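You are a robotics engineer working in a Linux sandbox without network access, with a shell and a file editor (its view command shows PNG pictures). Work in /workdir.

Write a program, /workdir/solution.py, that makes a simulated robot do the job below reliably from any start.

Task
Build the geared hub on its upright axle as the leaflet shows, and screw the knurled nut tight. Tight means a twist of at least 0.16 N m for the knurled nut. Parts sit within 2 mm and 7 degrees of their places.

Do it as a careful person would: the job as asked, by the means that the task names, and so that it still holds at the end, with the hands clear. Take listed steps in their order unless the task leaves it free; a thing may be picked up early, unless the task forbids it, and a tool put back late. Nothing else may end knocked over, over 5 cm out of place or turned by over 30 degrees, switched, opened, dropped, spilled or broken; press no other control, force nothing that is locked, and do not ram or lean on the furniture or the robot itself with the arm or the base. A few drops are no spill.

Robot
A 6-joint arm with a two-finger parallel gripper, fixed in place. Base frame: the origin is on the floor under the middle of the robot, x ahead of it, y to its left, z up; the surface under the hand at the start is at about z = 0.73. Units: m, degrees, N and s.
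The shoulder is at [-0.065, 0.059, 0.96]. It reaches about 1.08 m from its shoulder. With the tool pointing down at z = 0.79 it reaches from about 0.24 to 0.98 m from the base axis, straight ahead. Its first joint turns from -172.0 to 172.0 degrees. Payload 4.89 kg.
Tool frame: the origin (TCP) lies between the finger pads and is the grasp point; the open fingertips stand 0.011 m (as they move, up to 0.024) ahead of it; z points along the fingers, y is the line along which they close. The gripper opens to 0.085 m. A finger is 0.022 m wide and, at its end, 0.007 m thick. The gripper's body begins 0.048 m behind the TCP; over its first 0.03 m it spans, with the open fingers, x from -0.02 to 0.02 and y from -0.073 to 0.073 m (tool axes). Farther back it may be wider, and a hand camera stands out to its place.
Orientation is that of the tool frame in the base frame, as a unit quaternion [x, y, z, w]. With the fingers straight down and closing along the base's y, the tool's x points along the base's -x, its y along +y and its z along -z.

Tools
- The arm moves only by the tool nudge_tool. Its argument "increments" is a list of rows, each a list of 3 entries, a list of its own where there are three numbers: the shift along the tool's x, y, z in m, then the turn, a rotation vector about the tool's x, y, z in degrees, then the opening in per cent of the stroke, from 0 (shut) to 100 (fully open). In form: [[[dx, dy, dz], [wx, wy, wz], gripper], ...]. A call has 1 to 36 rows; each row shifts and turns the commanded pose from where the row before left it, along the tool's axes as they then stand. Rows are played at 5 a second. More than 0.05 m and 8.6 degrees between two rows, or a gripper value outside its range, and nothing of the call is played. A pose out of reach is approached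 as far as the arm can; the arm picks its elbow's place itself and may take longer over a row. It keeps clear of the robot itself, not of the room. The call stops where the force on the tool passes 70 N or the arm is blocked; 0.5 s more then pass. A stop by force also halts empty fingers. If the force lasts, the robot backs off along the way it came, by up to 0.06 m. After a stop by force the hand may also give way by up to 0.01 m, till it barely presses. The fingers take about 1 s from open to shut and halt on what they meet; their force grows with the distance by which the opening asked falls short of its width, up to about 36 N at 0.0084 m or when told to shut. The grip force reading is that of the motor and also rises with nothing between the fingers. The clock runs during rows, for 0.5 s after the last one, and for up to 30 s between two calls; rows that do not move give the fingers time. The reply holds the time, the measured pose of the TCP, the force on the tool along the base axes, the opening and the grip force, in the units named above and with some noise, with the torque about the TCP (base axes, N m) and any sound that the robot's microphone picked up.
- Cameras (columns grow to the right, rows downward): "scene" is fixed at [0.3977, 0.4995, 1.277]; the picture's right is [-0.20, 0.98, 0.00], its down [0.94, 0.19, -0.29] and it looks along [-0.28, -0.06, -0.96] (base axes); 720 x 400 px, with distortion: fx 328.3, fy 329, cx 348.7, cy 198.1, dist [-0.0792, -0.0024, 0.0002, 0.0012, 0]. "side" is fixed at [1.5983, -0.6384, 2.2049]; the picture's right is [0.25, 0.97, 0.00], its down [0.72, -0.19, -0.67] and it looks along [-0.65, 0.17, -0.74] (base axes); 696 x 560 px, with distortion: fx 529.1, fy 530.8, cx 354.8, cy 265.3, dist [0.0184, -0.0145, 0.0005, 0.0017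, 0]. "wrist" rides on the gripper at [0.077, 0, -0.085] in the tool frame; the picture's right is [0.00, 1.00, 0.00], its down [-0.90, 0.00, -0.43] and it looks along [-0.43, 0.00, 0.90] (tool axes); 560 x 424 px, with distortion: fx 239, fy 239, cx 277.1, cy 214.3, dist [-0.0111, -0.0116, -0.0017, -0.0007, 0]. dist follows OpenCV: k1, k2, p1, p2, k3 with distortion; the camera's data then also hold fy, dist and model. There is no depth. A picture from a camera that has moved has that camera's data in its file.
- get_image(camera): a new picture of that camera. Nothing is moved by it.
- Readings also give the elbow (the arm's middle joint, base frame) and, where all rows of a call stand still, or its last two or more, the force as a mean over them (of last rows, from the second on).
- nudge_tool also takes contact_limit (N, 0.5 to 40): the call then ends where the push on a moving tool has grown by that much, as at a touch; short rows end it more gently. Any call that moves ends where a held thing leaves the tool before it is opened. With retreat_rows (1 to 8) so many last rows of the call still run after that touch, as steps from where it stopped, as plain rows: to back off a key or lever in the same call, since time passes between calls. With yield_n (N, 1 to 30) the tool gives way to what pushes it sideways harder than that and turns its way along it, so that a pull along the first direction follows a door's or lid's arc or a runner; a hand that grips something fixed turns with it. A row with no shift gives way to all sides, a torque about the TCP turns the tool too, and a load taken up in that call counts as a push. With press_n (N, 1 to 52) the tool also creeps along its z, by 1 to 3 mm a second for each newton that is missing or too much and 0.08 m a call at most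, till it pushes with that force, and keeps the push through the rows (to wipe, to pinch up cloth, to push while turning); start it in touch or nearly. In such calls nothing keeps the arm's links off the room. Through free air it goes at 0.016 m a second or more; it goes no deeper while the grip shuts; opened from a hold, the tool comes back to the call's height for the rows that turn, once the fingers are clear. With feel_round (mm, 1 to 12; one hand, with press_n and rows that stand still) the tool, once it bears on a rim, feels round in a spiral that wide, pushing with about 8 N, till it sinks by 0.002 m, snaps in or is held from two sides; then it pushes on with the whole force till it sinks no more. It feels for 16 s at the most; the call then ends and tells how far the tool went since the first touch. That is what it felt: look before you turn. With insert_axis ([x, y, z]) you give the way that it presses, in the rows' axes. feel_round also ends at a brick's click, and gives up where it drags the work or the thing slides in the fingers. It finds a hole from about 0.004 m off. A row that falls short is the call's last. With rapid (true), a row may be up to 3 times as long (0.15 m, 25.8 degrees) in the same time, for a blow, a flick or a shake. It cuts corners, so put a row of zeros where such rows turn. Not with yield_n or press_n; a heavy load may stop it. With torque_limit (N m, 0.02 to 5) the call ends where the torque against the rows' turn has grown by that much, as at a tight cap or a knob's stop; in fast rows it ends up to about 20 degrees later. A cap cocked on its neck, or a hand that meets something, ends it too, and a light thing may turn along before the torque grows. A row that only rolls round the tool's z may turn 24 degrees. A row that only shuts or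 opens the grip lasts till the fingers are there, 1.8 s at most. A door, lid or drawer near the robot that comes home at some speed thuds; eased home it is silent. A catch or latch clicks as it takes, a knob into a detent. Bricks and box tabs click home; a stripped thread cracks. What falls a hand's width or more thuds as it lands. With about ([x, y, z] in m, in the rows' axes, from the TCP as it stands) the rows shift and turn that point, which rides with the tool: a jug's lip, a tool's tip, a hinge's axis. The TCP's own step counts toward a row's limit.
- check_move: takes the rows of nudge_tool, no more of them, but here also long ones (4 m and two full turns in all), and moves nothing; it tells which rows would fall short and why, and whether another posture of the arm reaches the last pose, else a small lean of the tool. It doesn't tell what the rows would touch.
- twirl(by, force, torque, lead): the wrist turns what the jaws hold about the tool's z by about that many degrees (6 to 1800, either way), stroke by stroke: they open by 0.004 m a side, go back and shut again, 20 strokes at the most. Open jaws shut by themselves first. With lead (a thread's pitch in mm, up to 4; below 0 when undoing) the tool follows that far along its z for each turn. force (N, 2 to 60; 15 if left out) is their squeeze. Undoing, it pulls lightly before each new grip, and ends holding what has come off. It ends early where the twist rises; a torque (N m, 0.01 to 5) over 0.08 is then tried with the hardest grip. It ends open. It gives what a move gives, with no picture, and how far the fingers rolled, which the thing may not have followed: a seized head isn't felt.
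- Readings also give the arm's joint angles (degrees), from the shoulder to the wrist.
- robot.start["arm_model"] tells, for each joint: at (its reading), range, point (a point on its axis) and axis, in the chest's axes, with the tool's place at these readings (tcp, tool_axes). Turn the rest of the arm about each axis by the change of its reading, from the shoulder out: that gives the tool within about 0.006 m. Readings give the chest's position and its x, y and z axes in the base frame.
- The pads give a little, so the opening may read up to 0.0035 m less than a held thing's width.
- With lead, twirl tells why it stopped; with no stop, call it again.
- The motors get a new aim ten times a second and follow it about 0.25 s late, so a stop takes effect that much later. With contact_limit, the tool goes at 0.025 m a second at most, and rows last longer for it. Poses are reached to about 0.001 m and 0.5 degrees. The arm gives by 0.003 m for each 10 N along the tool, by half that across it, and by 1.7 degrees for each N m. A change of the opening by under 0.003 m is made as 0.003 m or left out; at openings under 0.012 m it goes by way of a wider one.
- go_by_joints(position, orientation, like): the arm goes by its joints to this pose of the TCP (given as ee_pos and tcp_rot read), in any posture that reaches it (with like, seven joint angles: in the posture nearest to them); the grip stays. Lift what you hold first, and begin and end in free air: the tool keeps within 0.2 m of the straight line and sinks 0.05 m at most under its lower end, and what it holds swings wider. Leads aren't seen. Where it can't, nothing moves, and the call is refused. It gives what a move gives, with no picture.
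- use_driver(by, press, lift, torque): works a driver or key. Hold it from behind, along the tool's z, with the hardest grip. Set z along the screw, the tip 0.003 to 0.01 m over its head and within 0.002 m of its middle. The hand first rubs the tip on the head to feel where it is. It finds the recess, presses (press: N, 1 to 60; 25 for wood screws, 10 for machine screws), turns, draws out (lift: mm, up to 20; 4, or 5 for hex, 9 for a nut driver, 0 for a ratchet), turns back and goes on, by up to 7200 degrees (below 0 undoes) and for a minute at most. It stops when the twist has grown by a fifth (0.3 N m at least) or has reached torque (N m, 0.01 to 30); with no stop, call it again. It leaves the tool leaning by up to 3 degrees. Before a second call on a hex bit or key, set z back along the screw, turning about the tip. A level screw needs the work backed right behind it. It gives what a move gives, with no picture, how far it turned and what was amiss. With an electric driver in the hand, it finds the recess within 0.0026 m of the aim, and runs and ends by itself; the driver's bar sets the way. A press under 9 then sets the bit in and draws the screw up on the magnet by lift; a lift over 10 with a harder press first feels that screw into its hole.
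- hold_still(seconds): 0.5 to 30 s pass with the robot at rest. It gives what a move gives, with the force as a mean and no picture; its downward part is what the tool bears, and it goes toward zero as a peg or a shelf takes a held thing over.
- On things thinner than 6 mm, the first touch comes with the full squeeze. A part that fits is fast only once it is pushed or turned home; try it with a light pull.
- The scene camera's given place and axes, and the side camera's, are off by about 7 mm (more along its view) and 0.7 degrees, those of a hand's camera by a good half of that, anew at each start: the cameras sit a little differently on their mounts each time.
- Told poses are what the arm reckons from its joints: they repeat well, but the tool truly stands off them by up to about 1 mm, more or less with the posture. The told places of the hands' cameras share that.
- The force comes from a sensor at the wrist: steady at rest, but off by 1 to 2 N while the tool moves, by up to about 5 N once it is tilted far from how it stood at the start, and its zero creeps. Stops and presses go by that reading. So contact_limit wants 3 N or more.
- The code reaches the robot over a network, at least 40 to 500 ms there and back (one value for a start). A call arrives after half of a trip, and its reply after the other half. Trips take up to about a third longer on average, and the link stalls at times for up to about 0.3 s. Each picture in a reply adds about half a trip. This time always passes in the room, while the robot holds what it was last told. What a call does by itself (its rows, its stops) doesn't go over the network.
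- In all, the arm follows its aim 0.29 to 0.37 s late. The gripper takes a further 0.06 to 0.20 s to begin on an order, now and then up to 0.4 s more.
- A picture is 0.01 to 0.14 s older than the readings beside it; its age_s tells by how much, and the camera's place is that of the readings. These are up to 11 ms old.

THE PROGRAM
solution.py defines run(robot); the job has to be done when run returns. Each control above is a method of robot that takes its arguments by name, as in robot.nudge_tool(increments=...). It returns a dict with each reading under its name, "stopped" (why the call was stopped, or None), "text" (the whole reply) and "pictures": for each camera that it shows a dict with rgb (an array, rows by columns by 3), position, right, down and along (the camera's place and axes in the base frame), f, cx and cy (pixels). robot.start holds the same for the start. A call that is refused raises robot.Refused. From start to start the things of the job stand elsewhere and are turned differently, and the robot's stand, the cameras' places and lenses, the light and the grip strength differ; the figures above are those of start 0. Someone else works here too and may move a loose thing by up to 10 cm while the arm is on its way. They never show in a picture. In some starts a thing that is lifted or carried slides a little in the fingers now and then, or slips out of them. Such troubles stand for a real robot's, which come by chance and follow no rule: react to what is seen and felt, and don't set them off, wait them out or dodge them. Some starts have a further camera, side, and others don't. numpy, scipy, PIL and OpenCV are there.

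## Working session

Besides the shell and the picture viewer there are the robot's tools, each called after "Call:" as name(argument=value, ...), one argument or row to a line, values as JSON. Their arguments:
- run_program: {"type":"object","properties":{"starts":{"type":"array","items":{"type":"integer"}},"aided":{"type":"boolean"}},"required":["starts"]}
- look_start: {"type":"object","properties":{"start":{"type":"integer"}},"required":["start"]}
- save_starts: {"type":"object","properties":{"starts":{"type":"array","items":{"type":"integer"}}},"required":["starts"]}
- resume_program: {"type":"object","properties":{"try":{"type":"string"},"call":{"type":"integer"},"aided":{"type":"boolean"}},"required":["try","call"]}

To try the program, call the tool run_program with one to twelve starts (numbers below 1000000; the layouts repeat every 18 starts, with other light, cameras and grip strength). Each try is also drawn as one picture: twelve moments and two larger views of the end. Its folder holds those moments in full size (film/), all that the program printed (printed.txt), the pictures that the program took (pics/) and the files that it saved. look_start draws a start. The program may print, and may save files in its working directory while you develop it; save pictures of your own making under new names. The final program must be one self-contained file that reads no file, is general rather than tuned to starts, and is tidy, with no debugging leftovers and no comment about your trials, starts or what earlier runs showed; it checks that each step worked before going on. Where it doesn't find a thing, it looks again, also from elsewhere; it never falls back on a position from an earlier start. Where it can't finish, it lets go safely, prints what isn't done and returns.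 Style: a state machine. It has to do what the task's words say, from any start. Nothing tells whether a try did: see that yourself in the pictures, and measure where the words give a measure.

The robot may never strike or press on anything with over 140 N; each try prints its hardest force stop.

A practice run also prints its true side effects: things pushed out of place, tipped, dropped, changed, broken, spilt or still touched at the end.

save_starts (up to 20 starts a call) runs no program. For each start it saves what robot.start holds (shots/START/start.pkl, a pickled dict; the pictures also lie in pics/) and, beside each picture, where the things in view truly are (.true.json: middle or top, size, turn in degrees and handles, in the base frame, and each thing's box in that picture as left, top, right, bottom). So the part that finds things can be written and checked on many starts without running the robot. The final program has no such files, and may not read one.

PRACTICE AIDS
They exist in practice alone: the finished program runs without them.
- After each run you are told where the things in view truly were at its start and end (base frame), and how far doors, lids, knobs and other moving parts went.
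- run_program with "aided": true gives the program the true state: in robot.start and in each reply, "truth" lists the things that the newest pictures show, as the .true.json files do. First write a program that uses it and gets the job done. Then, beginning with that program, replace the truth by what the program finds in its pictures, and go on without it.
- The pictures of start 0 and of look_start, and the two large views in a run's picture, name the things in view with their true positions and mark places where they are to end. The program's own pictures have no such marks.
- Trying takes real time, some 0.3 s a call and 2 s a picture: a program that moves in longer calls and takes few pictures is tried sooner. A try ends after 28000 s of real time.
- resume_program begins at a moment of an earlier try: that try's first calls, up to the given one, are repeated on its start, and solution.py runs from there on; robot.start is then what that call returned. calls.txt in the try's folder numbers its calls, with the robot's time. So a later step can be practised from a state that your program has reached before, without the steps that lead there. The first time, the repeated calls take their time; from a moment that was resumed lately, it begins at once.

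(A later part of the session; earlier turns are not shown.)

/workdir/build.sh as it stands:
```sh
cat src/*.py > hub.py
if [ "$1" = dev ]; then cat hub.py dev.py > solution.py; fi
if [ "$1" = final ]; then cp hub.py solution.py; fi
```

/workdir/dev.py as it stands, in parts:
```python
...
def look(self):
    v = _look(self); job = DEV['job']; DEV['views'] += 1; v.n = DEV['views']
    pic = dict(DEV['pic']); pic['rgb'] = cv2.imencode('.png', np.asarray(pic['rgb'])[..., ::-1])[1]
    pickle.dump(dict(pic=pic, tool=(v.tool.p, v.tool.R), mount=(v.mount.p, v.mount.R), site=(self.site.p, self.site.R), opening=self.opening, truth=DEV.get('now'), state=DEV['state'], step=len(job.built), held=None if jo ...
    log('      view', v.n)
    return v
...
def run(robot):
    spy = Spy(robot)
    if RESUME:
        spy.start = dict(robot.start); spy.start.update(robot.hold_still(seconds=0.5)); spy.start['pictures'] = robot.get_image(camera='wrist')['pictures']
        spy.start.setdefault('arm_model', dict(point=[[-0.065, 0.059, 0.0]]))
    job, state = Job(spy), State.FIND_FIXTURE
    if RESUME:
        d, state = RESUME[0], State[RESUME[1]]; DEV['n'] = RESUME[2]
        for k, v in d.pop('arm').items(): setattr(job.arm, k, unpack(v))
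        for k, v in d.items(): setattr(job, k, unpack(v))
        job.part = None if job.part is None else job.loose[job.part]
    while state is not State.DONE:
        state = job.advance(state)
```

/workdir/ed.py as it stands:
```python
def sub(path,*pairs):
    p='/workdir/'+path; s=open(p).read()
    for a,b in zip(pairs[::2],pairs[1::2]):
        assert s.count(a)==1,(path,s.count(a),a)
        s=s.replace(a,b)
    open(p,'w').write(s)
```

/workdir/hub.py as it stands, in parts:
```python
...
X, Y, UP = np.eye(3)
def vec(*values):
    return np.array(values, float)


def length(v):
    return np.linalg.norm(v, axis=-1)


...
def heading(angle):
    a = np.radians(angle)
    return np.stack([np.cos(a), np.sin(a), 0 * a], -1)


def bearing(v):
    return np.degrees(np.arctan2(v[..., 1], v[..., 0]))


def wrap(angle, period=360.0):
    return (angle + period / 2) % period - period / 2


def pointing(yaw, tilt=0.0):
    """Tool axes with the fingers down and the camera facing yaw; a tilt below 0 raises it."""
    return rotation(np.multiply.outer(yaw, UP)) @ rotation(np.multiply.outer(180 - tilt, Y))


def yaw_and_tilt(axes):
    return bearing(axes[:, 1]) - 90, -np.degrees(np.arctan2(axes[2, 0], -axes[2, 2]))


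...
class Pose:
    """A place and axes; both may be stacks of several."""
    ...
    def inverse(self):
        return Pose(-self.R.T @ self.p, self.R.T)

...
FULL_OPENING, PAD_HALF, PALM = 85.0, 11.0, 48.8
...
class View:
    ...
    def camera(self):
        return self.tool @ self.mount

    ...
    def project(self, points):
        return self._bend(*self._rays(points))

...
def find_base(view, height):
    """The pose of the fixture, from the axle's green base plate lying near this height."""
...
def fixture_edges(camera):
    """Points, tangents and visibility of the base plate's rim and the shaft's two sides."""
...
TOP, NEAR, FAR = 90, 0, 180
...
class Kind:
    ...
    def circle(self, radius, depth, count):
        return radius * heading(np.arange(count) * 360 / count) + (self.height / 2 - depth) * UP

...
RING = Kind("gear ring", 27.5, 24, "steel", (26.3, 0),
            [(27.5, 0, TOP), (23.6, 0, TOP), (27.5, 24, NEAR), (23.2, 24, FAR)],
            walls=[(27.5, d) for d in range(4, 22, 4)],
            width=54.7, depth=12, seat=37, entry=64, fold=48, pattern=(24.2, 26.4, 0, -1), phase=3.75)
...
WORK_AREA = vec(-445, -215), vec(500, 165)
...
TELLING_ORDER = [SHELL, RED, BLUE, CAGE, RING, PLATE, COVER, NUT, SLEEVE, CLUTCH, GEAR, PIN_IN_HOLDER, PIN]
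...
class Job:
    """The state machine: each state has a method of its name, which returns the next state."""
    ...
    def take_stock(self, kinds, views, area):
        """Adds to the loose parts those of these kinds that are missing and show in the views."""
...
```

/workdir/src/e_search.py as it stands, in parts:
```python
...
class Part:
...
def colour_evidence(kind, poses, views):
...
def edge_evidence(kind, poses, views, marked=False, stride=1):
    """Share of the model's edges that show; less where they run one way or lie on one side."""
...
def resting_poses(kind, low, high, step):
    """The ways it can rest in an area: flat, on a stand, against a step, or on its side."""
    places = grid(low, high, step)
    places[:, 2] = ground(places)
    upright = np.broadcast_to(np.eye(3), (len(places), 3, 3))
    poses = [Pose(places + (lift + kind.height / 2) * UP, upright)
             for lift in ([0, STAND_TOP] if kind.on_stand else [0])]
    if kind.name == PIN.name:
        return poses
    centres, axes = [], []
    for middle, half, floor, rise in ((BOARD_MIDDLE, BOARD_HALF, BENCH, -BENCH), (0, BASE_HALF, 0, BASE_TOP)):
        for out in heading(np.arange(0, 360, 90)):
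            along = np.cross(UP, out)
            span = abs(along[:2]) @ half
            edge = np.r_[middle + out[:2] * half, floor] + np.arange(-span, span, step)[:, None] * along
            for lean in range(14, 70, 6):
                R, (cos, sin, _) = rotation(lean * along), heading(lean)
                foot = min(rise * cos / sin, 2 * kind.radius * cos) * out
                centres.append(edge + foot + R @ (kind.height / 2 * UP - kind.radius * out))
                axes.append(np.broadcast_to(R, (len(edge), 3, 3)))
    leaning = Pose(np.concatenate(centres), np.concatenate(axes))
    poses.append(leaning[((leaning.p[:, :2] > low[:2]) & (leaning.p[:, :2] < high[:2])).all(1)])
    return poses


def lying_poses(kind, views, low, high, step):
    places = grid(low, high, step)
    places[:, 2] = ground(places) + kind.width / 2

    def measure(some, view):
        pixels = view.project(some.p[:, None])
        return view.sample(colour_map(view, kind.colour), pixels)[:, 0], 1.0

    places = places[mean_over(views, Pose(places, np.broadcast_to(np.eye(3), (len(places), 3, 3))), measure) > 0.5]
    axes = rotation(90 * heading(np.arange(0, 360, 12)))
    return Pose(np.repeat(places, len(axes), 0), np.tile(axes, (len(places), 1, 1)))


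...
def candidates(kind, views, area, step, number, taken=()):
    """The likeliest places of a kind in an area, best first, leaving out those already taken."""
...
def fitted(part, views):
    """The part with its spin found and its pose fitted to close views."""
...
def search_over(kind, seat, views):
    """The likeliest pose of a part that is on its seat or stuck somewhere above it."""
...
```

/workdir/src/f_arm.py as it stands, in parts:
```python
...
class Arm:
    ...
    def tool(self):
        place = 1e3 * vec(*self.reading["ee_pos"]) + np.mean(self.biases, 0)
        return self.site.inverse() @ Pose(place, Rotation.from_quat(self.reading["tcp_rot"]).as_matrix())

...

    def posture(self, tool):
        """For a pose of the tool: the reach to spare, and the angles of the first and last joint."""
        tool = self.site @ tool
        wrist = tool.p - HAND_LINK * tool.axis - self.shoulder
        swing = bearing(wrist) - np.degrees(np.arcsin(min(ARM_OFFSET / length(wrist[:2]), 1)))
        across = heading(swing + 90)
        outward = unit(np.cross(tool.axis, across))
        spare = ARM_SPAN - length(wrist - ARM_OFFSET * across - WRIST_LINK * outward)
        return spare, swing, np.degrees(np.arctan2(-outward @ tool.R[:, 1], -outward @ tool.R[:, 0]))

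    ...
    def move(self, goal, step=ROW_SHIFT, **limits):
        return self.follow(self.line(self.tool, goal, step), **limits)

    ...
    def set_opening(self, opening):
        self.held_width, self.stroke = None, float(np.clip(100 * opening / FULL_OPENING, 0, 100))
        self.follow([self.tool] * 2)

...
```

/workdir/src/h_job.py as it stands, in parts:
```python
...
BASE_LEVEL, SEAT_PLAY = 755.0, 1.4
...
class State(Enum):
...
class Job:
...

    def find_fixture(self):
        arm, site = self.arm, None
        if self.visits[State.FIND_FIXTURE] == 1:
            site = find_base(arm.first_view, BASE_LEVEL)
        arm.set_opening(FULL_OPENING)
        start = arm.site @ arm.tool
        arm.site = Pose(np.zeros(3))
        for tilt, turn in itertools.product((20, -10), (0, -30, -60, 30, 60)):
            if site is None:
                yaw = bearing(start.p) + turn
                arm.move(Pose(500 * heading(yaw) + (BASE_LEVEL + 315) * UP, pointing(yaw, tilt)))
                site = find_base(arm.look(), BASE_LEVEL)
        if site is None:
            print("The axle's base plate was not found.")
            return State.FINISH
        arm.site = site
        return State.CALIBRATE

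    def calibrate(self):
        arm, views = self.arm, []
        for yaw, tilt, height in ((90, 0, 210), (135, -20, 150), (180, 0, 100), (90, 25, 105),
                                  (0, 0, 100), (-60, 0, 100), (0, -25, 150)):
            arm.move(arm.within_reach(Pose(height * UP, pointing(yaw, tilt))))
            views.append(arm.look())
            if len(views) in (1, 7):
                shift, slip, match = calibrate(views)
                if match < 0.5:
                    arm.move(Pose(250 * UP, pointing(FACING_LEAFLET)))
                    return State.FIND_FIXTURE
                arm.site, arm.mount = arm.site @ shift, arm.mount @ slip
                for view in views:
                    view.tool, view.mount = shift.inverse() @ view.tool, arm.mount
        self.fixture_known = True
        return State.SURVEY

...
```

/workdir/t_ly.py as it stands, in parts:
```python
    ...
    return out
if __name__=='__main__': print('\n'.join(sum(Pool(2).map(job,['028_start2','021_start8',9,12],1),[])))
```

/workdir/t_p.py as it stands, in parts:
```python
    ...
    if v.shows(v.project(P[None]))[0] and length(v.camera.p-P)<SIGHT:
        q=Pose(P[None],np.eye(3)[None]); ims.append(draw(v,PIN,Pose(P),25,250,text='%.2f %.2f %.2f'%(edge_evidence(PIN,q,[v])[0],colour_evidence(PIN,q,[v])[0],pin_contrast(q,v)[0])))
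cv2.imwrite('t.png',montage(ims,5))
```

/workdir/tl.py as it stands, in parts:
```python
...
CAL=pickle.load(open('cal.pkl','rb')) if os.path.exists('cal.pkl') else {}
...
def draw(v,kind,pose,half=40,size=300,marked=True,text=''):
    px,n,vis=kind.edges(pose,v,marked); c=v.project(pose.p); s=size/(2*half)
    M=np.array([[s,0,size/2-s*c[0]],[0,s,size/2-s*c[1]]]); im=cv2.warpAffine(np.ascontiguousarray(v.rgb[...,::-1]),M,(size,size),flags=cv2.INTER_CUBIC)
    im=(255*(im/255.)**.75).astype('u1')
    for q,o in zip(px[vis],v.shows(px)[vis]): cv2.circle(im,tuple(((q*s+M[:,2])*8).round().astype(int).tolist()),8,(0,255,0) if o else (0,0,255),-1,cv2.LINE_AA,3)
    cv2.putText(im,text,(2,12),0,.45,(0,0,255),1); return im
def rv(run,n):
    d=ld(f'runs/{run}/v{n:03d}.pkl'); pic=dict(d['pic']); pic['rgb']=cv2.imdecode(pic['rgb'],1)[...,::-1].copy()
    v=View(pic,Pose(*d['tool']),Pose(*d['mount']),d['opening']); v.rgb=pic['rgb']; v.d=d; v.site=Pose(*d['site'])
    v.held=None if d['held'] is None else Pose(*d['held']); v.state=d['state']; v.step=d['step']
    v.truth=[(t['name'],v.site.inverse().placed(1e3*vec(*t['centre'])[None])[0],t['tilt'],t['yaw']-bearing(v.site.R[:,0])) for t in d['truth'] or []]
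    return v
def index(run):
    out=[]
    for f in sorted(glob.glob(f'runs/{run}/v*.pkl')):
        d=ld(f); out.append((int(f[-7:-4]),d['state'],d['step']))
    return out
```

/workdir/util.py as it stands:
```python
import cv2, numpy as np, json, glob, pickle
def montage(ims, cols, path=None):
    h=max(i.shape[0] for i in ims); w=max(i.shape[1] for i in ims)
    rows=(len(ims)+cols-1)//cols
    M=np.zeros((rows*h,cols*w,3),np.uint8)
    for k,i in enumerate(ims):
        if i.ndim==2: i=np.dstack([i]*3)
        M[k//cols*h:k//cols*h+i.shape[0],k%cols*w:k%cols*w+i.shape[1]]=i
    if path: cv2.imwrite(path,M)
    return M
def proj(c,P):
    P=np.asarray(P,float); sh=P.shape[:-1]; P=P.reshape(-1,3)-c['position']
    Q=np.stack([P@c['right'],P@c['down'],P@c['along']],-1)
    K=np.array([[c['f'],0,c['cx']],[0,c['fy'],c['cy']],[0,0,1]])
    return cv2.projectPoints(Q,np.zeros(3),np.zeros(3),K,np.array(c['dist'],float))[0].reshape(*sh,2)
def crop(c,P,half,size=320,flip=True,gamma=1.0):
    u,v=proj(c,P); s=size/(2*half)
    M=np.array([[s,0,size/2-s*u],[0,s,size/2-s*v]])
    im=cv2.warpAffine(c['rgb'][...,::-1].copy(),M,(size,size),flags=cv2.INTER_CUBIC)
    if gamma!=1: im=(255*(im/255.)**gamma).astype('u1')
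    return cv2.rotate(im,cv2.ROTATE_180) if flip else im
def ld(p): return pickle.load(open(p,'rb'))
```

```bash
cd /workdir && export OMP_NUM_THREADS=1 OPENBLAS_NUM_THREADS=1 && for r in runs/028* runs/029*; do echo $r $(grep -E "^  (calib|site)" $r/log.txt | tr '\n' ' ' | cut -c1-230); done; free -m; cat > t_h.py <<'E'
from tl import *
import resource
class R: Refused=KeyError
run=sys.argv[1]; r=R(); r.start=ld('shots/0/start.pkl'); job=Job(r)
V=[rv(run,n) for n,st,step in index(run) if st=='SURVEY'][:12]
for k in TELLING_ORDER:
    t0=time.time(); n=len(job.loose); job.take_stock([k],V,WORK_AREA); print('%.1fs'%(time.time()-t0),resource.getrusage(0).ru_maxrss//1024,'MB',k.name,[(p.pose.p.round().tolist(),round(p.pose.lean),round(float(p.score),2)) for p in job.loose[n:]],flush=True)
E
timeout 200 python t_h.py 029_start1
```

```text
runs/028_start0 calib [-3.82, 3.71, 1.81] [-0.35, -0.58, 0.44] 0.92 calib [-1.13, -3.35, -1.66] [0.89, -1.36, 0.79] 0.92 site [206.13, 609.94, 742.15] -0.0 mount [1.22, 0.54, 1.95]
runs/028_start13 calib [-2.3, 4.23, -2.17] [-0.21, -0.01, -0.87] 0.93 calib [-2.46, -0.41, 2.1] [0.84, 0.55, -1.69] 0.93 site [506.2, 356.89, 741.93] -44.9 mount [0.62, 0.63, -2.55]
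runs/028_start2 calib [-1.65, 8.28, -2.42] [-0.15, -0.3, -1.11] 0.94 calib [-2.2, -5.16, 3.2] [1.92, -2.66, -4.7] 0.92 site [204.06, 710.44, 742.79] -0.0 mount [5.16, 1.77, -3.97]
runs/028_start7 calib [-2.22, 3.81, 2.55] [-0.2, -0.71, 0.68] 0.92 calib [-0.39, -2.17, -2.62] [0.12, -1.55, 2.05] 0.93 site [254.09, 659.77, 741.93] -0.1 mount [0.86, -0.06, 3.44]
runs/029_start1 calib [1.67, 1.97, 1.41] [0.15, -0.38, 0.38] 0.95 calib [-0.68, -0.03, -1.18] [-0.17, 0.16, 1.31] 0.94 site [306.04, 809.88, 742.24] 0.1 mount [-0.53, -0.03, 1.62]
runs/029_start10 calib [-4.78, 9.83, -0.93] [-0.43, -0.66, -0.68] 0.94 calib [-1.07, -4.24, 1.31] [0.99, -2.25, -2.65] 0.93 site [255.3, 610.92, 742.38] -0.1 mount [4.05, 0.55, -1.77]
runs/029_start11 calib [-4.89, 3.25, -1.22] [-0.44, -0.07, -0.52] 0.96 calib [0.63, -4.56, 2.06] [-0.73, -2.39, -3.89] 0.94 site [206.32, 659.59, 742.84] -0.0 mount [4.12, -1.18, -2.93]
runs/029_start12 calib [7.31, 7.03, -2.07] [0.66, -0.26, -0.95] 0.95 calib [-1.63, -3.67, 2.57] [0.7, -1.47, -3.87] 0.92 site [255.07, 659.44, 742.5] 0.2 mount [3.65, 1.38, -3.59]
runs/029_start15 calib [-1.68, 6.73, 0.76] [-0.15, -0.67, -0.02] 0.93 calib [-1.12, 3.21, -1.34] [0.7, 2.17, 3.07] 0.92 site [255.78, 710.2, 741.42] 0.1 mount [-2.68, 0.57, 2.09]
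runs/029_start17 calib [-0.01, 8.71, -2.03] [0.0, -0.4, -1.0] 0.88 calib [-0.62, -2.02, 1.63] [0.33, -1.89, -1.7] 0.86 site [304.97, 709.8, 741.6] 0.1 mount [3.23, 0.33, -1.44]
runs/029_start3 calib [0.9, 8.98, -2.73] [-0.53, 0.27, -1.13] 0.95 calib [-0.03, 1.93, 1.84] [-0.39, -0.48, -0.18] 0.96 site [210.23, 713.08, 741.11] -0.3 mount [0.75, -0.91, -1.09]
runs/029_start4 calib [1.72, -2.01, 0.25] [0.16, 0.13, 0.16] 0.91 calib [2.33, -2.79, -0.34] [-1.85, -0.58, -0.45] 0.93 site [154.46, 711.02, 741.91] 0.2 mount [0.53, -1.7, -0.07]
runs/029_start5 calib [-1.14, 4.5, -0.03] [-0.11, -0.36, -0.19] 0.94 calib [2.75, 3.45, 0.79] [-3.12, 2.43, 0.65] 0.93 site [205.35, 711.08, 742.77] -0.0 mount [-2.07, -3.22, -0.46]
runs/029_start6 calib [0.55, 1.41, 4.57] [0.05, -0.82, 1.43] 0.93 calib [-3.42, 1.24, -4.68] [3.09, 0.43, 5.33] 0.94 site [254.8, 658.92, 741.89] 0.1 mount [-2.56, 3.16, 6.24]
runs/029_start8 calib [6.54, 2.46, 0.73] [0.59, -0.32, 0.14] 0.95 calib [-2.0, 0.98, -0.24] [2.04, 1.34, 0.24] 0.94 site [154.8, 759.32, 742.49] 0.1 mount [-1.09, 2.63, -0.1]
runs/029_start9 calib [-2.91, -0.43, 0.16] [-0.26, 0.01, 0.07] 0.92 calib [0.97, -1.61, 0.07] [-0.75, 0.46, -0.14] 0.93 site [611.42, 463.1, 742.23] -44.9 mount [-0.4, -1.01, -0.26]
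               total        used        free      shared  buff/cache   available
Mem:            3984         290        3768          13         100        3694
Swap:              0           0           0
0.9s 250 MB hub shell [([-267.0, 72.0, 28.0], 0, 0.8)]
0.8s 270 MB red bearing [([-130.0, -115.0, 12.0], 0, 0.82)]
0.5s 275 MB blue bearing [([-55.0, 89.0, 4.0], 0, 0.94)]
0.6s 279 MB planet cage [([32.0, -128.0, 7.0], 0, 0.82)]
0.7s 279 MB gear ring [([-244.0, -109.0, 12.0], 0, 0.82)]
1.1s 279 MB cage plate [([-130.0, -25.0, 12.0], 0, 0.89)]
1.4s 279 MB dust cover [([199.0, 29.0, 11.0], 0, 0.83)]
9.0s 406 MB knurled nut [([102.0, 119.0, 5.0], 0, 0.83)]
7.2s 406 MB axle sleeve [([299.0, -25.0, 4.0], 0, 0.84)]
1.2s 406 MB cross clutch [([-130.0, 70.0, 12.0], 0, 0.7)]
1.8s 406 MB planet gear [([330.0, -188.0, -7.0], 0, 0.72), ([121.0, 1.0, 5.0], 0, 0.68), ([249.0, -150.0, 5.0], 0, 0.61), ([369.0, -124.0, 5.0], 0, 0.57)]
0.9s 406 MB planet pin [([274.0, -125.0, 12.0], 0, 0.6), ([125.0, -125.0, 12.0], 0, 0.59), ([224.0, -126.0, 12.0], 0, 0.58), ([174.0, -125.0, 12.0], 0, 0.58)]
0.0s 406 MB planet pin []
```

```bash
cd /workdir && export OMP_NUM_THREADS=1 OPENBLAS_NUM_THREADS=1 && cat > t_c.py <<'E'
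from tl import *
for run in ('029_start3','029_start4'):
    s=ld(sorted(glob.glob(f'runs/{run}/s*_LOCATE.pkl'))[0]); B=np.array(s['arm']['biases']); print(run,B.mean(0),B.std(0)); 
run='029_start3'; ims=[]
print(index(run)[:12])
for n in range(1,10):
    v=rv(run,n); print(n,v.state,v.site.p,[(t['name'],t['centre']) for t in v.d['truth'] if 'axle' in t['name'] and 'sleeve' not in t['name'] or 'board' in t['name']])
v=rv(run,12); site,mount=v.site,v.mount
for n in (1,3,4,5,7,8):
    v=rv(run,n); v.tool=site.inverse()@v.site@v.tool; v.mount=mount
    p,t,vis=fixture_edges(v.camera.p); im=np.ascontiguousarray(v.rgb[...,::-1])
    for q in v.project(p)[vis]: cv2.circle(im,tuple((q*8).round().astype(int).tolist()),8,(0,0,255),-1,cv2.LINE_AA,3)
    ims.append(im)
cv2.imwrite('t.png',montage(ims,3))
E
python t_c.py; head -30 runs/029_start3/log.txt | cut -c1-170 | grep -v view
```

```text
029_start3 [ 0.76 -0.51 -0.62] [0.12 0.21 0.1 ]
029_start4 [-0.04  0.94 -0.66] [0.13 0.16 0.22]
[(1, 'FIND_FIXTURE', 0), (2, 'FIND_FIXTURE', 0), (3, 'FIND_FIXTURE', 0), (4, 'FIND_FIXTURE', 0), (5, 'CALIBRATE', 0), (6, 'CALIBRATE', 0), (7, 'CALIBRATE', 0), (8, 'CALIBRATE', 0), (9, 'CALIBRATE', 0), (10, 'CALIBRATE', 0), (11, 'CALIBRATE', 0), (12, 'SURVEY', 0)]
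1 FIND_FIXTURE [0. 0. 0.] []
2 FIND_FIXTURE [0. 0. 0.] []
3 FIND_FIXTURE [0. 0. 0.] []
4 FIND_FIXTURE [0. 0. 0.] []
5 CALIBRATE [209.27 702.17 742.  ] []
6 CALIBRATE [210.24 711.15 739.27] []
7 CALIBRATE [210.24 711.15 739.27] []
8 CALIBRATE [210.24 711.15 739.27] []
9 CALIBRATE [210.24 711.15 739.27] []
FIND_FIXTURE step 0 red bearing call 0
      #1 t1 r2 [429.49, 304.53, 1091.29] [0.0, -0.0] w85.3 F [0.0, -0.2, -0.1] Mz 0.0 
      #2 t3 r6 [407.89, 288.93, 1069.49] [35.2, 20.0] w85.3 F [1.1, 0.6, -0.2] Mz 0.05 
      #3 t4 r1 [407.89, 288.93, 1069.49] [35.2, 20.0] w85.3 F [1.2, 0.5, -0.4] Mz 0.05 
      #5 t7 r6 [498.32, 46.52, 1070.77] [5.5, 20.2] w85.3 F [1.3, 0.5, -1.7] Mz 0.0 
      #6 t8 r1 [498.32, 46.92, 1070.77] [5.4, 20.2] w85.3 F [1.2, 0.6, -1.4] Mz 0.0 
      #8 t10 r6 [454.55, -209.1, 1068.62] [-24.5, 20.0] w85.3 F [1.8, 1.1, -1.9] Mz -0.07 
      #9 t11 r1 [454.75, -208.8, 1068.62] [-24.4, 20.0] w85.3 F [1.9, 0.9, -2.2] Mz -0.06 
      #11 t15 r16 [271.44, 292.4, 1072.07] [42.9, 20.1] w85.3 F [0.7, 0.5, -0.1] Mz 0.03 out of reach, approached as far as the arm can: row 13 (row 13: the arm would mee
      #12 t16 r1 [271.54, 292.3, 1072.17] [43.0, 20.2] w85.3 F [0.9, 0.4, -0.1] Mz 0.05 
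  cpu 0.3
CALIBRATE step 0 red bearing call 13
      #14 t18 r10 [65.5, -409.41, 330.06] [43.4, 20.2] w85.3 F [0.9, 0.3, -0.3] Mz 0.05 out of reach, approached as far as the arm can: row 1 (row 1: the arm would meet t
      #15 t19 r1 [65.5, -409.41, 330.06] [43.4, 20.2] w85.3 F [1.1, 0.6, -0.1] Mz 0.05 
  calib [0.9, 8.98, -2.73] [-0.53, 0.27, -1.13] 0.95
      #17 t20 r13 [63.94, -417.46, 332.9] [43.7, 19.8] w85.3 F [0.4, 0.2, -0.3] Mz 0.03 out of reach, approached as far as the arm can: row 1 (row 1: the arm would meet t
      #18 t21 r1 [63.94, -417.46, 332.9] [43.8, 19.8] w85.3 F [0.5, 0.3, -0.3] Mz 0.03 
      #20 t22 r18 [63.91, -417.53, 332.9] [43.8, 19.8] w85.3 F [0.3, 0.2, -0.1] Mz 0.03 out of reach, approached as far as the arm can: row 1 (row 1: the arm would meet t
      #21 t23 r1 [63.91, -417.53, 332.9] [43.8, 19.8] w85.3 F [0.6, 0.3, -0.2] Mz 0.03 
      #23 t25 r11 [63.89, -417.58, 332.9] [43.8, 19.8] w85.3 F [0.4, 0.4, -0.3] Mz 0.03 out of reach, approached as far as the arm can: row 1 (row 1: the arm would meet t
      #24 t26 r1 [63.89, -417.58, 332.9] [43.8, 19.8] w85.3 F [0.4, 0.3, 0.0] Mz 0.03 
      #26 t27 r11 [63.87, -417.62, 332.91] [43.8, 19.8] w85.3 F [0.5, 0.1, -0.1] Mz 0.04 out of reach, approached as far as the arm can: row 1 (row 1: the arm would meet 
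```

View /workdir/t.png

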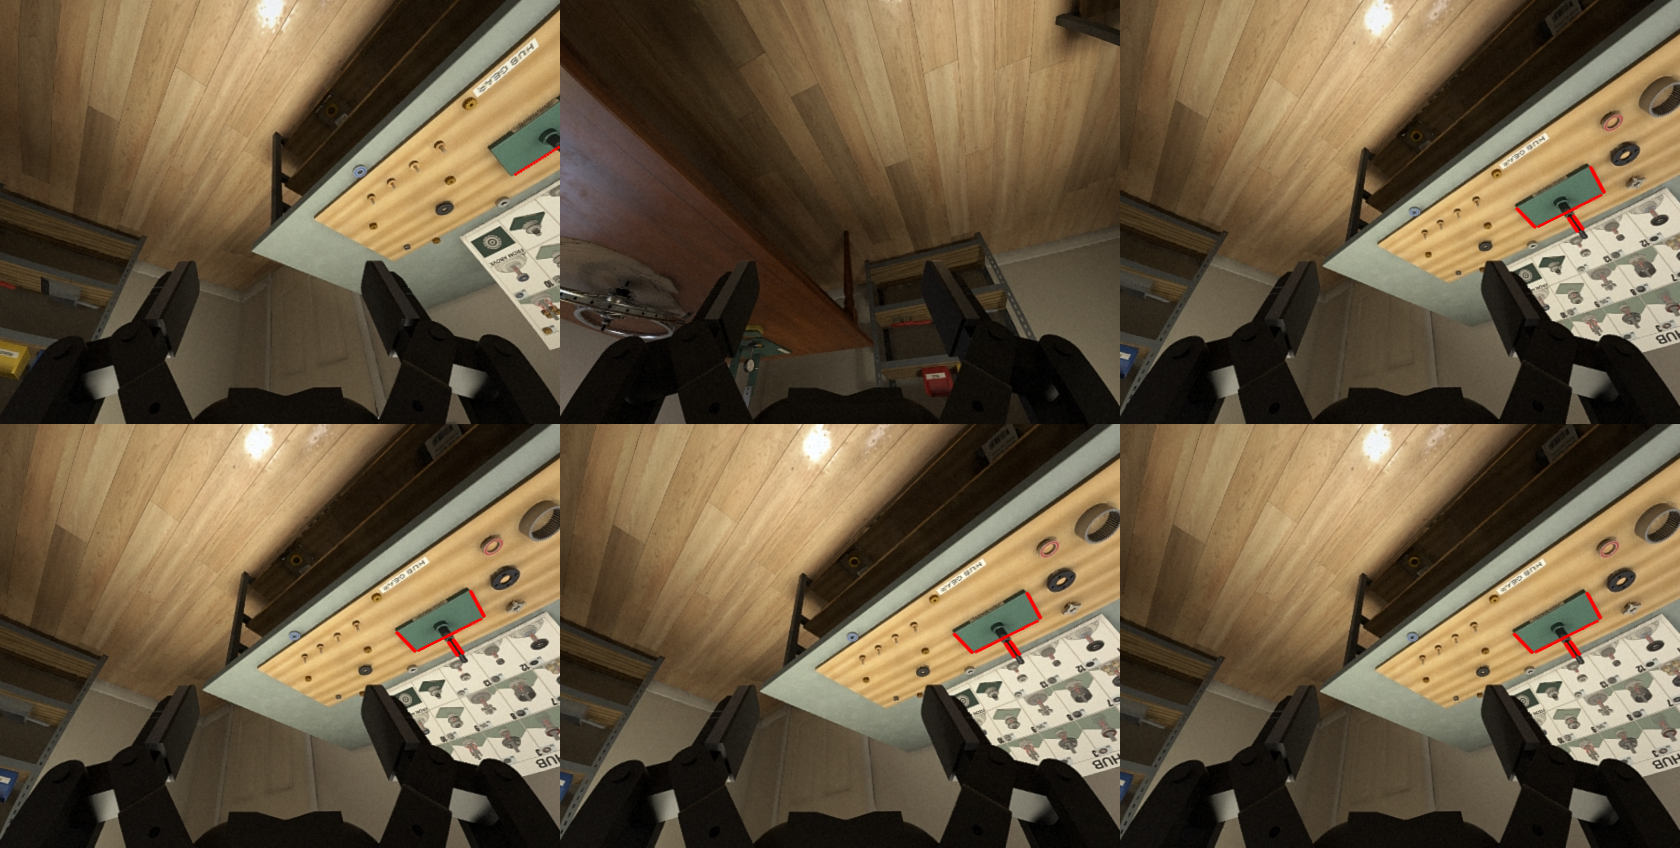

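```bash
cd /workdir && export OMP_NUM_THREADS=1 OPENBLAS_NUM_THREADS=1 && grep -h "out of reach" runs/029_start3/log.txt | cut -c80-420 | sed -n '1p;2p;8p;9p;12p'; for r in runs/028* runs/029*; do echo $r $(grep -c "out of reach" $r/log.txt) $(grep -m1 "^CALIBRATE" $r/log.txt | awk '{print $NF}'); done | tr '\n' ';'; grep "out of reach" runs/028*/log.txt runs/029*/log.txt | grep -v start3/ | cut -c1-330 | head; python - <<'E'
from tl import *
for s in range(18):
    st=ld(f'shots/{s}/start.pkl'); site=CAL[s][0]
    p=np.array(st['ee_pos'])*1e3; R=Rotation.from_quat(st['tcp_rot']).as_matrix()
    print(s,p.round(),'bearing %.0f'%bearing(p),np.round(yaw_and_tilt(R)),'site',site.p.round()[:2],'%.0f'%bearing(site.p),'%.0f'%bearing(site.R[:,0]),[round(j) for j in st['joint angles']], list(st['pictures']))
E
```

```text
] Mz 0.03 out of reach, approached as far as the arm can: row 13 (row 13: the arm would meet the robot's body; short by 0.041 m and 5.0 degrees)
 Mz 0.05 out of reach, approached as far as the arm can: row 1 (row 1: the arm would meet the robot's body; short by 0.043 m and 5.0 degrees)
] Mz 0.02 out of reach, approached as far as the arm can: row 1 (row 1: the arm would meet the robot's body; short by 0.042 m and 6.0 degrees)
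] Mz 0.03 out of reach, approached as far as the arm can: row 1 (row 1: the arm would meet the robot's body; short by 0.031 m and 6.0 degrees)
] Mz 0.02 out of reach, approached as far as the arm can: row 1 (row 1: the arm would meet the robot's body; short by 0.033 m and 4.0 degrees)
runs/028_start0 0 1;runs/028_start13 0 1;runs/028_start2 0 1;runs/028_start7 0 1;runs/029_start1 0 4;runs/029_start10 0 1;runs/029_start11 0 1;runs/029_start12 0 1;runs/029_start15 0 13;runs/029_start17 0 1;runs/029_start3 15 13;runs/029_start4 1 4;runs/029_start5 0 4;runs/029_start6 0 4;runs/029_start8 0 1;runs/029_start9 0 1;runs/029_start4/log.txt:      #2 t5 r15 [-177.35, 468.83, 1067.76] [-259.5, 18.3] w85.3 F [0.1, -0.1, -0.2] Mz -0.01 out of reach, approached as far as the arm can: row 15 (row 15: the arm would meet the robot's body; short by 0.002 m and 7.0 degrees)
0 [ 132.  464. 1040.] bearing 74 [-0. -0.] site [206. 610.] 71 -0 [65, -4, 0, 109, 105, 90, 65] ['scene', 'wrist', 'side']
1 [350. 449. 997.] bearing 52 [ 0. -0.] site [306. 810.] 69 -0 [43, 7, 0, 104, 111, 90, 43] ['scene', 'wrist', 'side']
2 [  43.  452. 1084.] bearing 85 [ 0. -0.] site [204. 711.] 74 -0 [75, -8, 0, 106, 98, 90, 75] ['scene', 'wrist', 'side']
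3 [ 429.  305. 1092.] bearing 35 [ 0. -0.] site [206. 709.] 74 -0 [23, -4, 0, 101, 97, 90, 23] ['scene', 'wrist', 'side']
4 [-181.  477. 1038.] bearing 111 [ 0. -0.] site [154. 711.] 78 0 [102, 5, 0, 100, 105, 90, 102] ['scene', 'wrist', 'side']
5 [ -72.  435. 1047.] bearing 99 [0. 0.] site [205. 711.] 74 0 [90, -6, 0, 110, 104, 90, 90] ['scene', 'wrist', 'side']
6 [ 362.  236. 1066.] bearing 33 [-0.  0.] site [255. 659.] 69 -0 [18, -18, 0, 116, 98, 90, 18] ['scene', 'wrist', 'side']
7 [ 179.  579. 1065.] bearing 73 [-0. -0.] site [254. 660.] 69 -0 [65, 12, 0, 88, 100, 90, 65] ['scene', 'wrist', 'side']
8 [ 73. 467. 997.] bearing 81 [ 0. -0.] site [155. 759.] 78 -0 [72, -2, 0, 114, 112, 90, 72] ['scene', 'wrist', 'side']
9 [ 362.  406. 1039.] bearing 48 [ 0. -0.] site [611. 463.] 37 -45 [38, 1, 0, 104, 105, 90, 38] ['scene', 'wrist', 'side']
10 [ 240.  389. 1090.] bearing 58 [ 0. -0.] site [255. 611.] 67 -0 [47, -11, 0, 108, 96, 90, 47] ['scene', 'wrist', 'side']
11 [ 150.  588. 1092.] bearing 76 [-0. -0.] site [206. 660.] 73 -0 [68, 12, 0, 84, 96, 90, 68] ['scene', 'wrist', 'side']
12 [ -67.  556. 1088.] bearing 97 [-0. -0.] site [255. 659.] 69 0 [89, 9, 0, 88, 97, 90, 89] ['scene', 'wrist', 'side']
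13 [ 522.  113. 1091.] bearing 12 [ 0. -0.] site [506. 357.] 35 -45 [-3, -4, 0, 102, 97, 90, -3] ['scene', 'wrist', 'side']
14 [ 522.  203. 1052.] bearing 21 [ 0. -0.] site [255. 709.] 70 0 [8, 1, 0, 103, 103, 90, 8] ['scene', 'wrist', 'side']
15 [ 525.  211. 1031.] bearing 22 [ 0. -0.] site [256. 710.] 70 -0 [9, 2, 0, 104, 107, 90, 9] ['scene', 'wrist', 'side']
16 [ 376.  339. 1002.] bearing 42 [ 0. -0.] site [612. 464.] 37 -45 [30, -3, 0, 114, 111, 90, 30] ['scene', 'wrist', 'side']
17 [ 290.  360. 1044.] bearing 51 [0. 0.] site [305. 710.] 67 -0 [39, -10, 0, 114, 104, 90, 39] ['scene', 'wrist', 'side']
```

```bash
cd /workdir && export OMP_NUM_THREADS=1 OPENBLAS_NUM_THREADS=1 && ls shots | tr '\n' ' '; python - <<'E'
from tl import *
for s in sorted(map(int,os.listdir('shots'))):
    st=ld(f'shots/{s}/start.pkl'); site=CAL[s%18][0]; out=[]
    for cam in ('scene','side'):
        if cam in st['pictures']:
            c=st['pictures'][cam]; p=1e3*np.array(c['position']); a=np.array(c['along']); q=p+a*(755-p[2])/a[2]
            out.append('%s at %s hits %s off %.0f'%(cam,p.round(),q[:2].round(),wrap(bearing(q)-bearing(site.p))))
    print(s,*out)
E
```

```text
0 1 10 11 12 13 14 15 16 17 18 2 20 26 3 36 4 5 6 7 8 9 0 scene at [ 398.  500. 1277.] hits [243. 467.] off -9 side at [1598. -638. 2205.] hits [ 331. -305.] off -114
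1 scene at [ 401. -643. 1281.] hits [492. 350.] off -34 side at [-908. -114. 1654.] hits [569. 150.] off -55
2 scene at [  48. -642. 1444.] hits [-796. 4112.] off 27 side at [1592. -574. 2214.] hits [ 340. -210.] off -106
3 scene at [ 400.  649. 1437.] hits [419. 528.] off -22 side at [-945. -173. 1837.] hits [350.  -2.] off -74
4 scene at [ 217. -493. 1441.] hits [-322.  874.] off 32 side at [ 1451. -1208.  1849.] hits [ 372. -294.] off -116
5 scene at [ 221. -494. 1439.] hits [353. 178.] off -47 side at [ 1496. -1186.  1851.] hits [ 431. -290.] off -108
6 scene at [  51.  648. 1437.] hits [173. 426.] off -1 side at [-660.  280. 2057.] hits [296. 123.] off -46
7 scene at [ 397. -494. 1440.] hits [-23. 499.] off 24 side at [1474. -826. 1700.] hits [ 431. -379.] off -110
8 scene at [ 399.  504. 1438.] hits [340. 925.] off -9 side at [1503. -510. 2226.] hits [ 308. -138.] off -103
9 scene at [ 400.  648. 1437.] hits [376. 472.] off 14 side at [-944.  480. 1872.] hits [ 290. -244.] off -77
10 scene at [ 399.  499. 1437.] hits [296. 428.] off -12 side at [1819. -279. 2073.] hits [ 264. -268.] off -113
11 scene at [ 403. -644. 1440.] hits [828. 259.] off -55 side at [-911. -213. 1862.] hits [344. -51.] off -81
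12 scene at [ 218.  502. 1438.] hits [  4. 721.] off 21 side at [-946.  -79. 1785.] hits [324.   1.] off -69
13 scene at [ 402. -642. 1443.] hits [1129. 2727.] off 32 side at [-1004.   594.  1745.] hits [ 137. -249.] off -96
14 scene at [  54.  649. 1438.] hits [429. 529.] off -19 side at [1604. -636. 1639.] hits [ 299. -284.] off -114
15 scene at [  51.  648. 1437.] hits [137. 433.] off 2 side at [-987.  113. 2300.] hits [296.  44.] off -62
16 scene at [  56.  651. 1280.] hits [657. 705.] off 10 side at [  459. -1229.  1959.] hits [  34. -338.] off -121
17 scene at [  52.  649. 1437.] hits [178. 532.] off 5 side at [1400. -986. 1647.] hits [ 529. -395.] off -103
18 scene at [ 397.  650. 1277.] hits [205. 685.] off 2 side at [1441. -876. 1675.] hits [ 367. -428.] off -121
20 scene at [ 398.  648. 1437.] hits [255. 459.] off -13 side at [1750. -912. 1820.] hits [ 321. -267.] off -114
26 scene at [ 396.  649. 1438.] hits [ 24. 589.] off 9 side at [1159. -318. 2108.] hits [ 277. -134.] off -104
36 scene at [  51.  647. 1277.] hits [102. 446.] off 6 side at [-980.  292. 1675.] hits [281.  93.] off -53
```

```bash
cd /workdir && export OMP_NUM_THREADS=1 OPENBLAS_NUM_THREADS=1 && cat > e1.py <<'E'
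from ed import sub
s=open('src/h_job.py').read()
a=s.index('    def find_fixture'); b=s.index('    def calibrate')
s=s[:a]+'''    def find_fixture(self):
        """Sweeps the hand round the robot, first towards where the scene camera looks."""
        arm, site = self.arm, None
        if self.visits[State.FIND_FIXTURE] == 1:
            site = find_base(arm.first_view, BASE_LEVEL)
        arm.set_opening(FULL_OPENING)
        arm.site = Pose(np.zeros(3))
        start = bearing(arm.tool.p)
        side = 1 if wrap(bearing(arm.scene_aim(BASE_LEVEL)) - start) > 0 else -1
        for tilt, turn in itertools.product((20, -10), (0, 35, -35, 70, -70)):
            if site is None:
                for yaw in np.linspace(bearing(arm.tool.p), start + side * turn, 2 + abs(turn) // 30)[1:]:
                    arm.move(Pose(570 * heading(yaw) + (BASE_LEVEL + 300) * UP, pointing(yaw, tilt)))
                site = find_base(arm.look(), BASE_LEVEL)
        if site is None:
            print("The axle's base plate was not found.")
            return State.FINISH
        arm.site = site
        return State.CALIBRATE

'''+s[b:]
s=s.replace('''                if match < 0.5:
''','''                if match < 0.5 or length(arm.tool.p[:2]) > 80:
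''')
open('src/h_job.py','w').write(s)
sub('src/f_arm.py','''    def posture(self, tool):
''','''    def scene_aim(self, height):
        """Where the scene camera's axis meets a level plane, in the robot's frame."""
        camera = self.robot.start["pictures"]["scene"]
        eye, along = 1e3 * vec(*camera["position"]), vec(*camera["along"])
        return eye + along * (height - eye[2]) / min(along[2], -0.05)

    def posture(self, tool):
''')
sub('src/e_search.py','heading(np.arange(0, 360, 12)))\n    return Pose(np.repeat','heading(np.arange(0, 180, 12)))\n    return Pose(np.repeat')
sub('dev.py',"spy.start['pictures'] = robot.get_image(camera='wrist')['pictures']","spy.start['pictures'] = robot.get_image(camera='wrist')['pictures']")
E
python e1.py; sh build.sh; cat > t_n.py <<'E'
from tl import *
ims=[]
for run in ('029_start5','029_start6'):
    L=[n for n,s,k in index(run) if s=='LOCATE' and k==11][:4]
    for n in L[::2]:
        V=[rv(run,n),rv(run,n+1)]; p=[t[1] for v in V for t in v.truth if t[0]=='gear ring'][0]
        C=candidates(RING,V,(p-14,p+14),1.0,2); print(run,n,p,[(c.pose.p.round(1),round(c.pose.lean),round(c.score,2)) for c in C])
        c=C[0] if C else Part(RING,Pose(p)); f=fitted(c,V); print('   fitted',f.pose.p,f.pose.lean); q=Pose(f.pose.p[None],f.pose.R[None])
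        ims+=[draw(v,RING,f.pose,90,330,text='%.2f %.2f'%(edge_evidence(RING,q,[v])[0],colour_evidence(RING,q,[v])[0])) for v in V]
cv2.imwrite('t.png',montage(ims,4))
E
python t_n.py; grep -h "loose gear ring" runs/029_start[56]/log.txt | head -5
```

```text
029_start5 97 [-414.34  -10.14    7.23] [(array([-409.6,   -7.7,    0. ]), 0, np.float64(0.33))]
   fitted [-409.74   -7.7     0.  ] 0.03813058116888856
029_start5 103 [-414.34  -10.14    7.23] [(array([-418.4,   -9.3,    0. ]), 0, np.float64(0.25))]
   fitted [-417.62   -8.77    0.03] 0.0440812124421333
029_start6 96 [-164.03 -181.72   10.11] [(array([-164.8, -184. ,    9.1]), 22, np.float64(0.34))]
   fitted [-164.23 -182.85    9.93] 22.8617169416447
029_start6 102 [-164.03 -181.72   10.11] [(array([-163.1, -178.3,   18.1]), 61, np.float64(0.27))]
   fitted [-163.42 -178.6    16.4 ] 61.39721180934118
  loose gear ring [-414.18, -9.1, 8.1] lean 18.1 spin -0.5 score 0.55
  loose gear ring [-414.67, -9.22, 8.44] lean 17.8 spin 0.2 score 0.52
  loose gear ring [-414.44, -8.92, 9.03] lean 18.0 spin 0.3 score 0.40
  loose gear ring [-163.78, -182.72, 10.26] lean 24.2 spin -0.0 score 0.58
  loose gear ring [-164.38, -183.0, 10.43] lean 21.9 spin 0.0 score 0.42
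```

View /workdir/t.png

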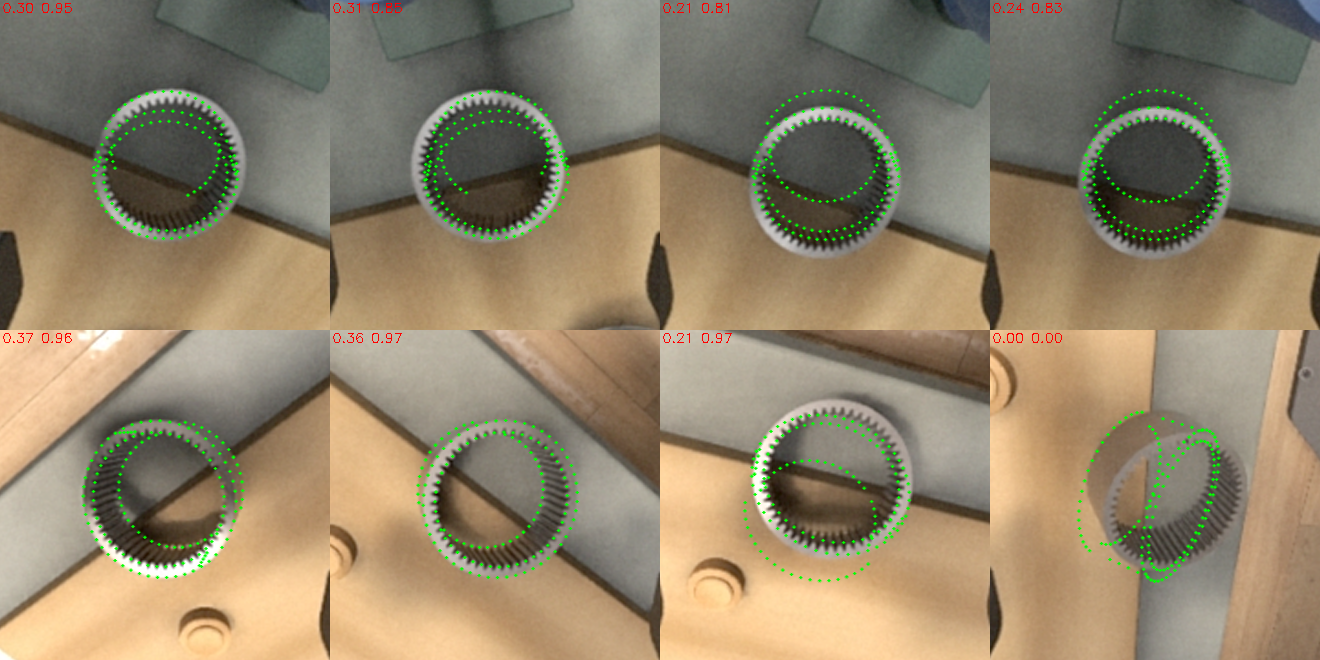

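```bash
cd /workdir && export OMP_NUM_THREADS=1 OPENBLAS_NUM_THREADS=1 && cat > e1.py <<'E'
from ed import sub
sub('src/e_search.py','for lean in range(14, 70, 6):','for lean in np.arange(12, 70, 3 * step):')
E
python e1.py; sh build.sh; python t_n.py; cat > t_r.py <<'E'
from tl import *
from multiprocessing import Pool
cv2.setNumThreads(1)
def job(run):
    out=[]
    for tag in ('LOCATE','VERIFY'):
      L=[n for n,s,k in index(run) if s==tag and k==11][:2]
      if L:
        V=[rv(run,n) for n in L]; P=[t for v in V for t in v.truth if t[0]=='gear ring']
        if not P: continue
        p=P[0][1]; row=[]
        for nm,rims in (('old',RING.rims),('root',[(27.5,0,TOP),(25.2,0,TOP),(27.5,24,NEAR),(23.2,24,FAR)]),('no-inner',[(27.5,0,TOP),(27.5,24,NEAR),(23.2,24,FAR)]),('outer',[(27.5,0,TOP),(27.5,24,NEAR)]),('out27.2',[(27.2,0,TOP),(27.4,24,NEAR)])):
            K=replace(RING,rims=rims)
            if tag=='LOCATE':
                C=candidates(K,V,(p-14,p+14),1.0,2)
                if C: f=fitted(C[0],V); row.append('%s %.2f %s %.0f'%(nm,C[0].score,(f.pose.p-p).round(1),f.pose.lean-P[0][2]))
            else:
                f=search_over(K,Pose(vec(0,0,49)),V); row.append('%s %.2f %.1f'%(nm,f.score,f.pose.p[2]-49))
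        out.append('%s %s %d | '%(run,tag[:3],P[0][2])+' | '.join(row))
    return out
if __name__=='__main__': print('\n'.join(sorted(sum(Pool(2).map(job,['029_start%d'%s for s in (4,5,6,8,10,11,12,15,17)]+['028_start13','028_start2'],1),[]),key=lambda l:l.split()[1])))
E
python t_r.py
```

```text
029_start5 97 [-414.34  -10.14    7.23] [(array([-414.2,   -8.7,    7.7]), 17, np.float64(0.5))]
   fitted [-414.69   -9.17    7.9 ] 19.267219130182916
029_start5 103 [-414.34  -10.14    7.23] [(array([-415.1,   -9.4,    7.5]), 22, np.float64(0.51))]
   fitted [-414.54   -9.2     8.11] 19.532656169947742
029_start6 96 [-164.03 -181.72   10.11] [(array([-163.8, -182.8,    8.8]), 20, np.float64(0.34))]
   fitted [-164.23 -182.86    9.89] 22.435021824936573
029_start6 102 [-164.03 -181.72   10.11] [(array([-164.7, -183.5,    9.7]), 21, np.float64(0.42))]
   fitted [-164.5  -182.93    9.62] 22.944853751443453
029_start4 LOC 0 | old 0.60 [-0.6  1.  -0. ] 0 | root 0.63 [-0.5  1.  -0. ] 0 | no-inner 0.73 [-0.6  1.   0. ] 0 | outer 0.79 [-0.6  0.9 -0. ] 0 | out27.2 0.79 [-0.6  0.7  0.3] 0
029_start5 LOC 18 | old 0.50 [-0.3  1.   0.7] 1 | root 0.54 [-0.3  0.9  0.8] 1 | no-inner 0.66 [-0.5  0.9  0.9] 1 | outer 0.86 [-0.2  1.   0.7] 2 | out27.2 0.85 [-0.5  0.9  1.8] 4
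029_start6 LOC 23 | old 0.34 [-0.2 -1.1 -0.2] -1 | root 0.45 [-0.1 -1.1 -0.3] -1 | no-inner 0.53 [-0.2 -1.1 -0.1] -0 | outer 0.68 [-0.2 -1.1 -0.2] -0 | out27.2 0.68 [-0.1 -1.3  0.3] -1
029_start8 LOC 0 | old 0.51 [-0.2 -0.5  0.7] 0 | root 0.57 [-0.1 -0.5  0.6] 0 | no-inner 0.71 [-0.2 -0.5  0.7] 0 | outer 0.83 [-0.2 -0.6  0.7] 0 | out27.2 0.83 [-0.2 -0.7  0.9] 0
029_start10 LOC 0 | old 0.53 [0.2 1.2 0.5] 0 | root 0.64 [0.3 1.2 0.4] 0 | no-inner 0.73 [0.2 1.2 0.6] 0 | outer 0.83 [0.2 1.2 0.5] 0 | out27.2 0.83 [0.2 1.  0.8] 0
029_start11 LOC 0 | old 0.44 [ 1.2 -0.1  1. ] 0 | root 0.54 [ 1.3 -0.1  0.9] 0 | no-inner 0.63 [ 1.3 -0.1  1. ] 0 | outer 0.73 [ 1.3 -0.1  1. ] 0 | out27.2 0.71 [ 1.2 -0.4  1.1] 0
029_start12 LOC 0 | old 0.58 [ 0.2 -0.6  0.5] 0 | root 0.63 [ 0.2 -0.6  0.5] 0 | no-inner 0.74 [ 0.2 -0.6  0.5] 0 | outer 0.80 [ 0.2 -0.7  0.5] 0 | out27.2 0.80 [ 0.1 -0.9  0.8] 0
029_start15 LOC 0 | old 0.64 [ 0.5  0.6 -0.6] 0 | root 0.65 [ 0.6  0.6 -0.6] 0 | no-inner 0.72 [ 0.6  0.6 -0.5] 0 | outer 0.76 [ 0.6  0.6 -0.5] 0 | out27.2 0.76 [ 0.6  0.3 -0.2] 0
029_start17 LOC 0 | old 0.62 [-0.1  0.  -0.3] 0 | root 0.60 [-0.1  0.1 -0.5] 0 | no-inner 0.62 [-0.1 -0.  -0.4] 0 | outer 0.65 [-0.1 -0.1 -0.4] 0 | out27.2 0.64 [-0.1 -0.3 -0.2] 0
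028_start13 LOC 0 | old 0.52 [0.6 0.7 0.2] 0 | root 0.57 [0.7 0.7 0.2] 0 | no-inner 0.64 [0.6 0.7 0.3] 0 | outer 0.72 [0.6 0.7 0.2] 0 | out27.2 0.73 [0.6 0.4 0.3] 0
028_start2 LOC 0 | old 0.63 [-1.   0.7  0.9] 0 | root 0.67 [-0.9  0.7  0.8] 0 | no-inner 0.75 [-1.   0.7  0.9] 0 | outer 0.82 [-1.   0.6  0.8] 0 | out27.2 0.82 [-1.   0.4  1.1] 0
029_start4 VER 0 | old 0.45 0.5 | root 0.52 -0.4 | no-inner 0.51 0.1 | outer 0.66 0.1 | out27.2 0.65 0.7
029_start8 VER 0 | old 0.39 0.7 | root 0.49 0.3 | no-inner 0.55 0.5 | outer 0.71 0.5 | out27.2 0.70 0.9
029_start10 VER 0 | old 0.45 0.5 | root 0.47 0.1 | no-inner 0.54 0.5 | outer 0.68 0.4 | out27.2 0.68 0.9
029_start11 VER 0 | old 0.47 0.6 | root 0.54 -0.1 | no-inner 0.56 0.1 | outer 0.71 0.0 | out27.2 0.68 0.5
029_start12 VER 0 | old 0.47 0.6 | root 0.48 0.2 | no-inner 0.53 0.4 | outer 0.66 0.4 | out27.2 0.62 1.0
029_start15 VER 0 | old 0.51 0.4 | root 0.51 -0.0 | no-inner 0.55 0.2 | outer 0.68 0.1 | out27.2 0.67 0.5
029_start17 VER 0 | old 0.53 0.4 | root 0.54 -0.8 | no-inner 0.49 -0.0 | outer 0.61 0.1 | out27.2 0.62 0.8
028_start13 VER 0 | old 0.49 1.7 | root 0.55 0.4 | no-inner 0.54 1.0 | outer 0.67 1.0 | out27.2 0.65 1.3
028_start2 VER 0 | old 0.50 0.3 | root 0.53 -1.0 | no-inner 0.52 -0.4 | outer 0.65 -0.4 | out27.2 0.65 0.4
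```

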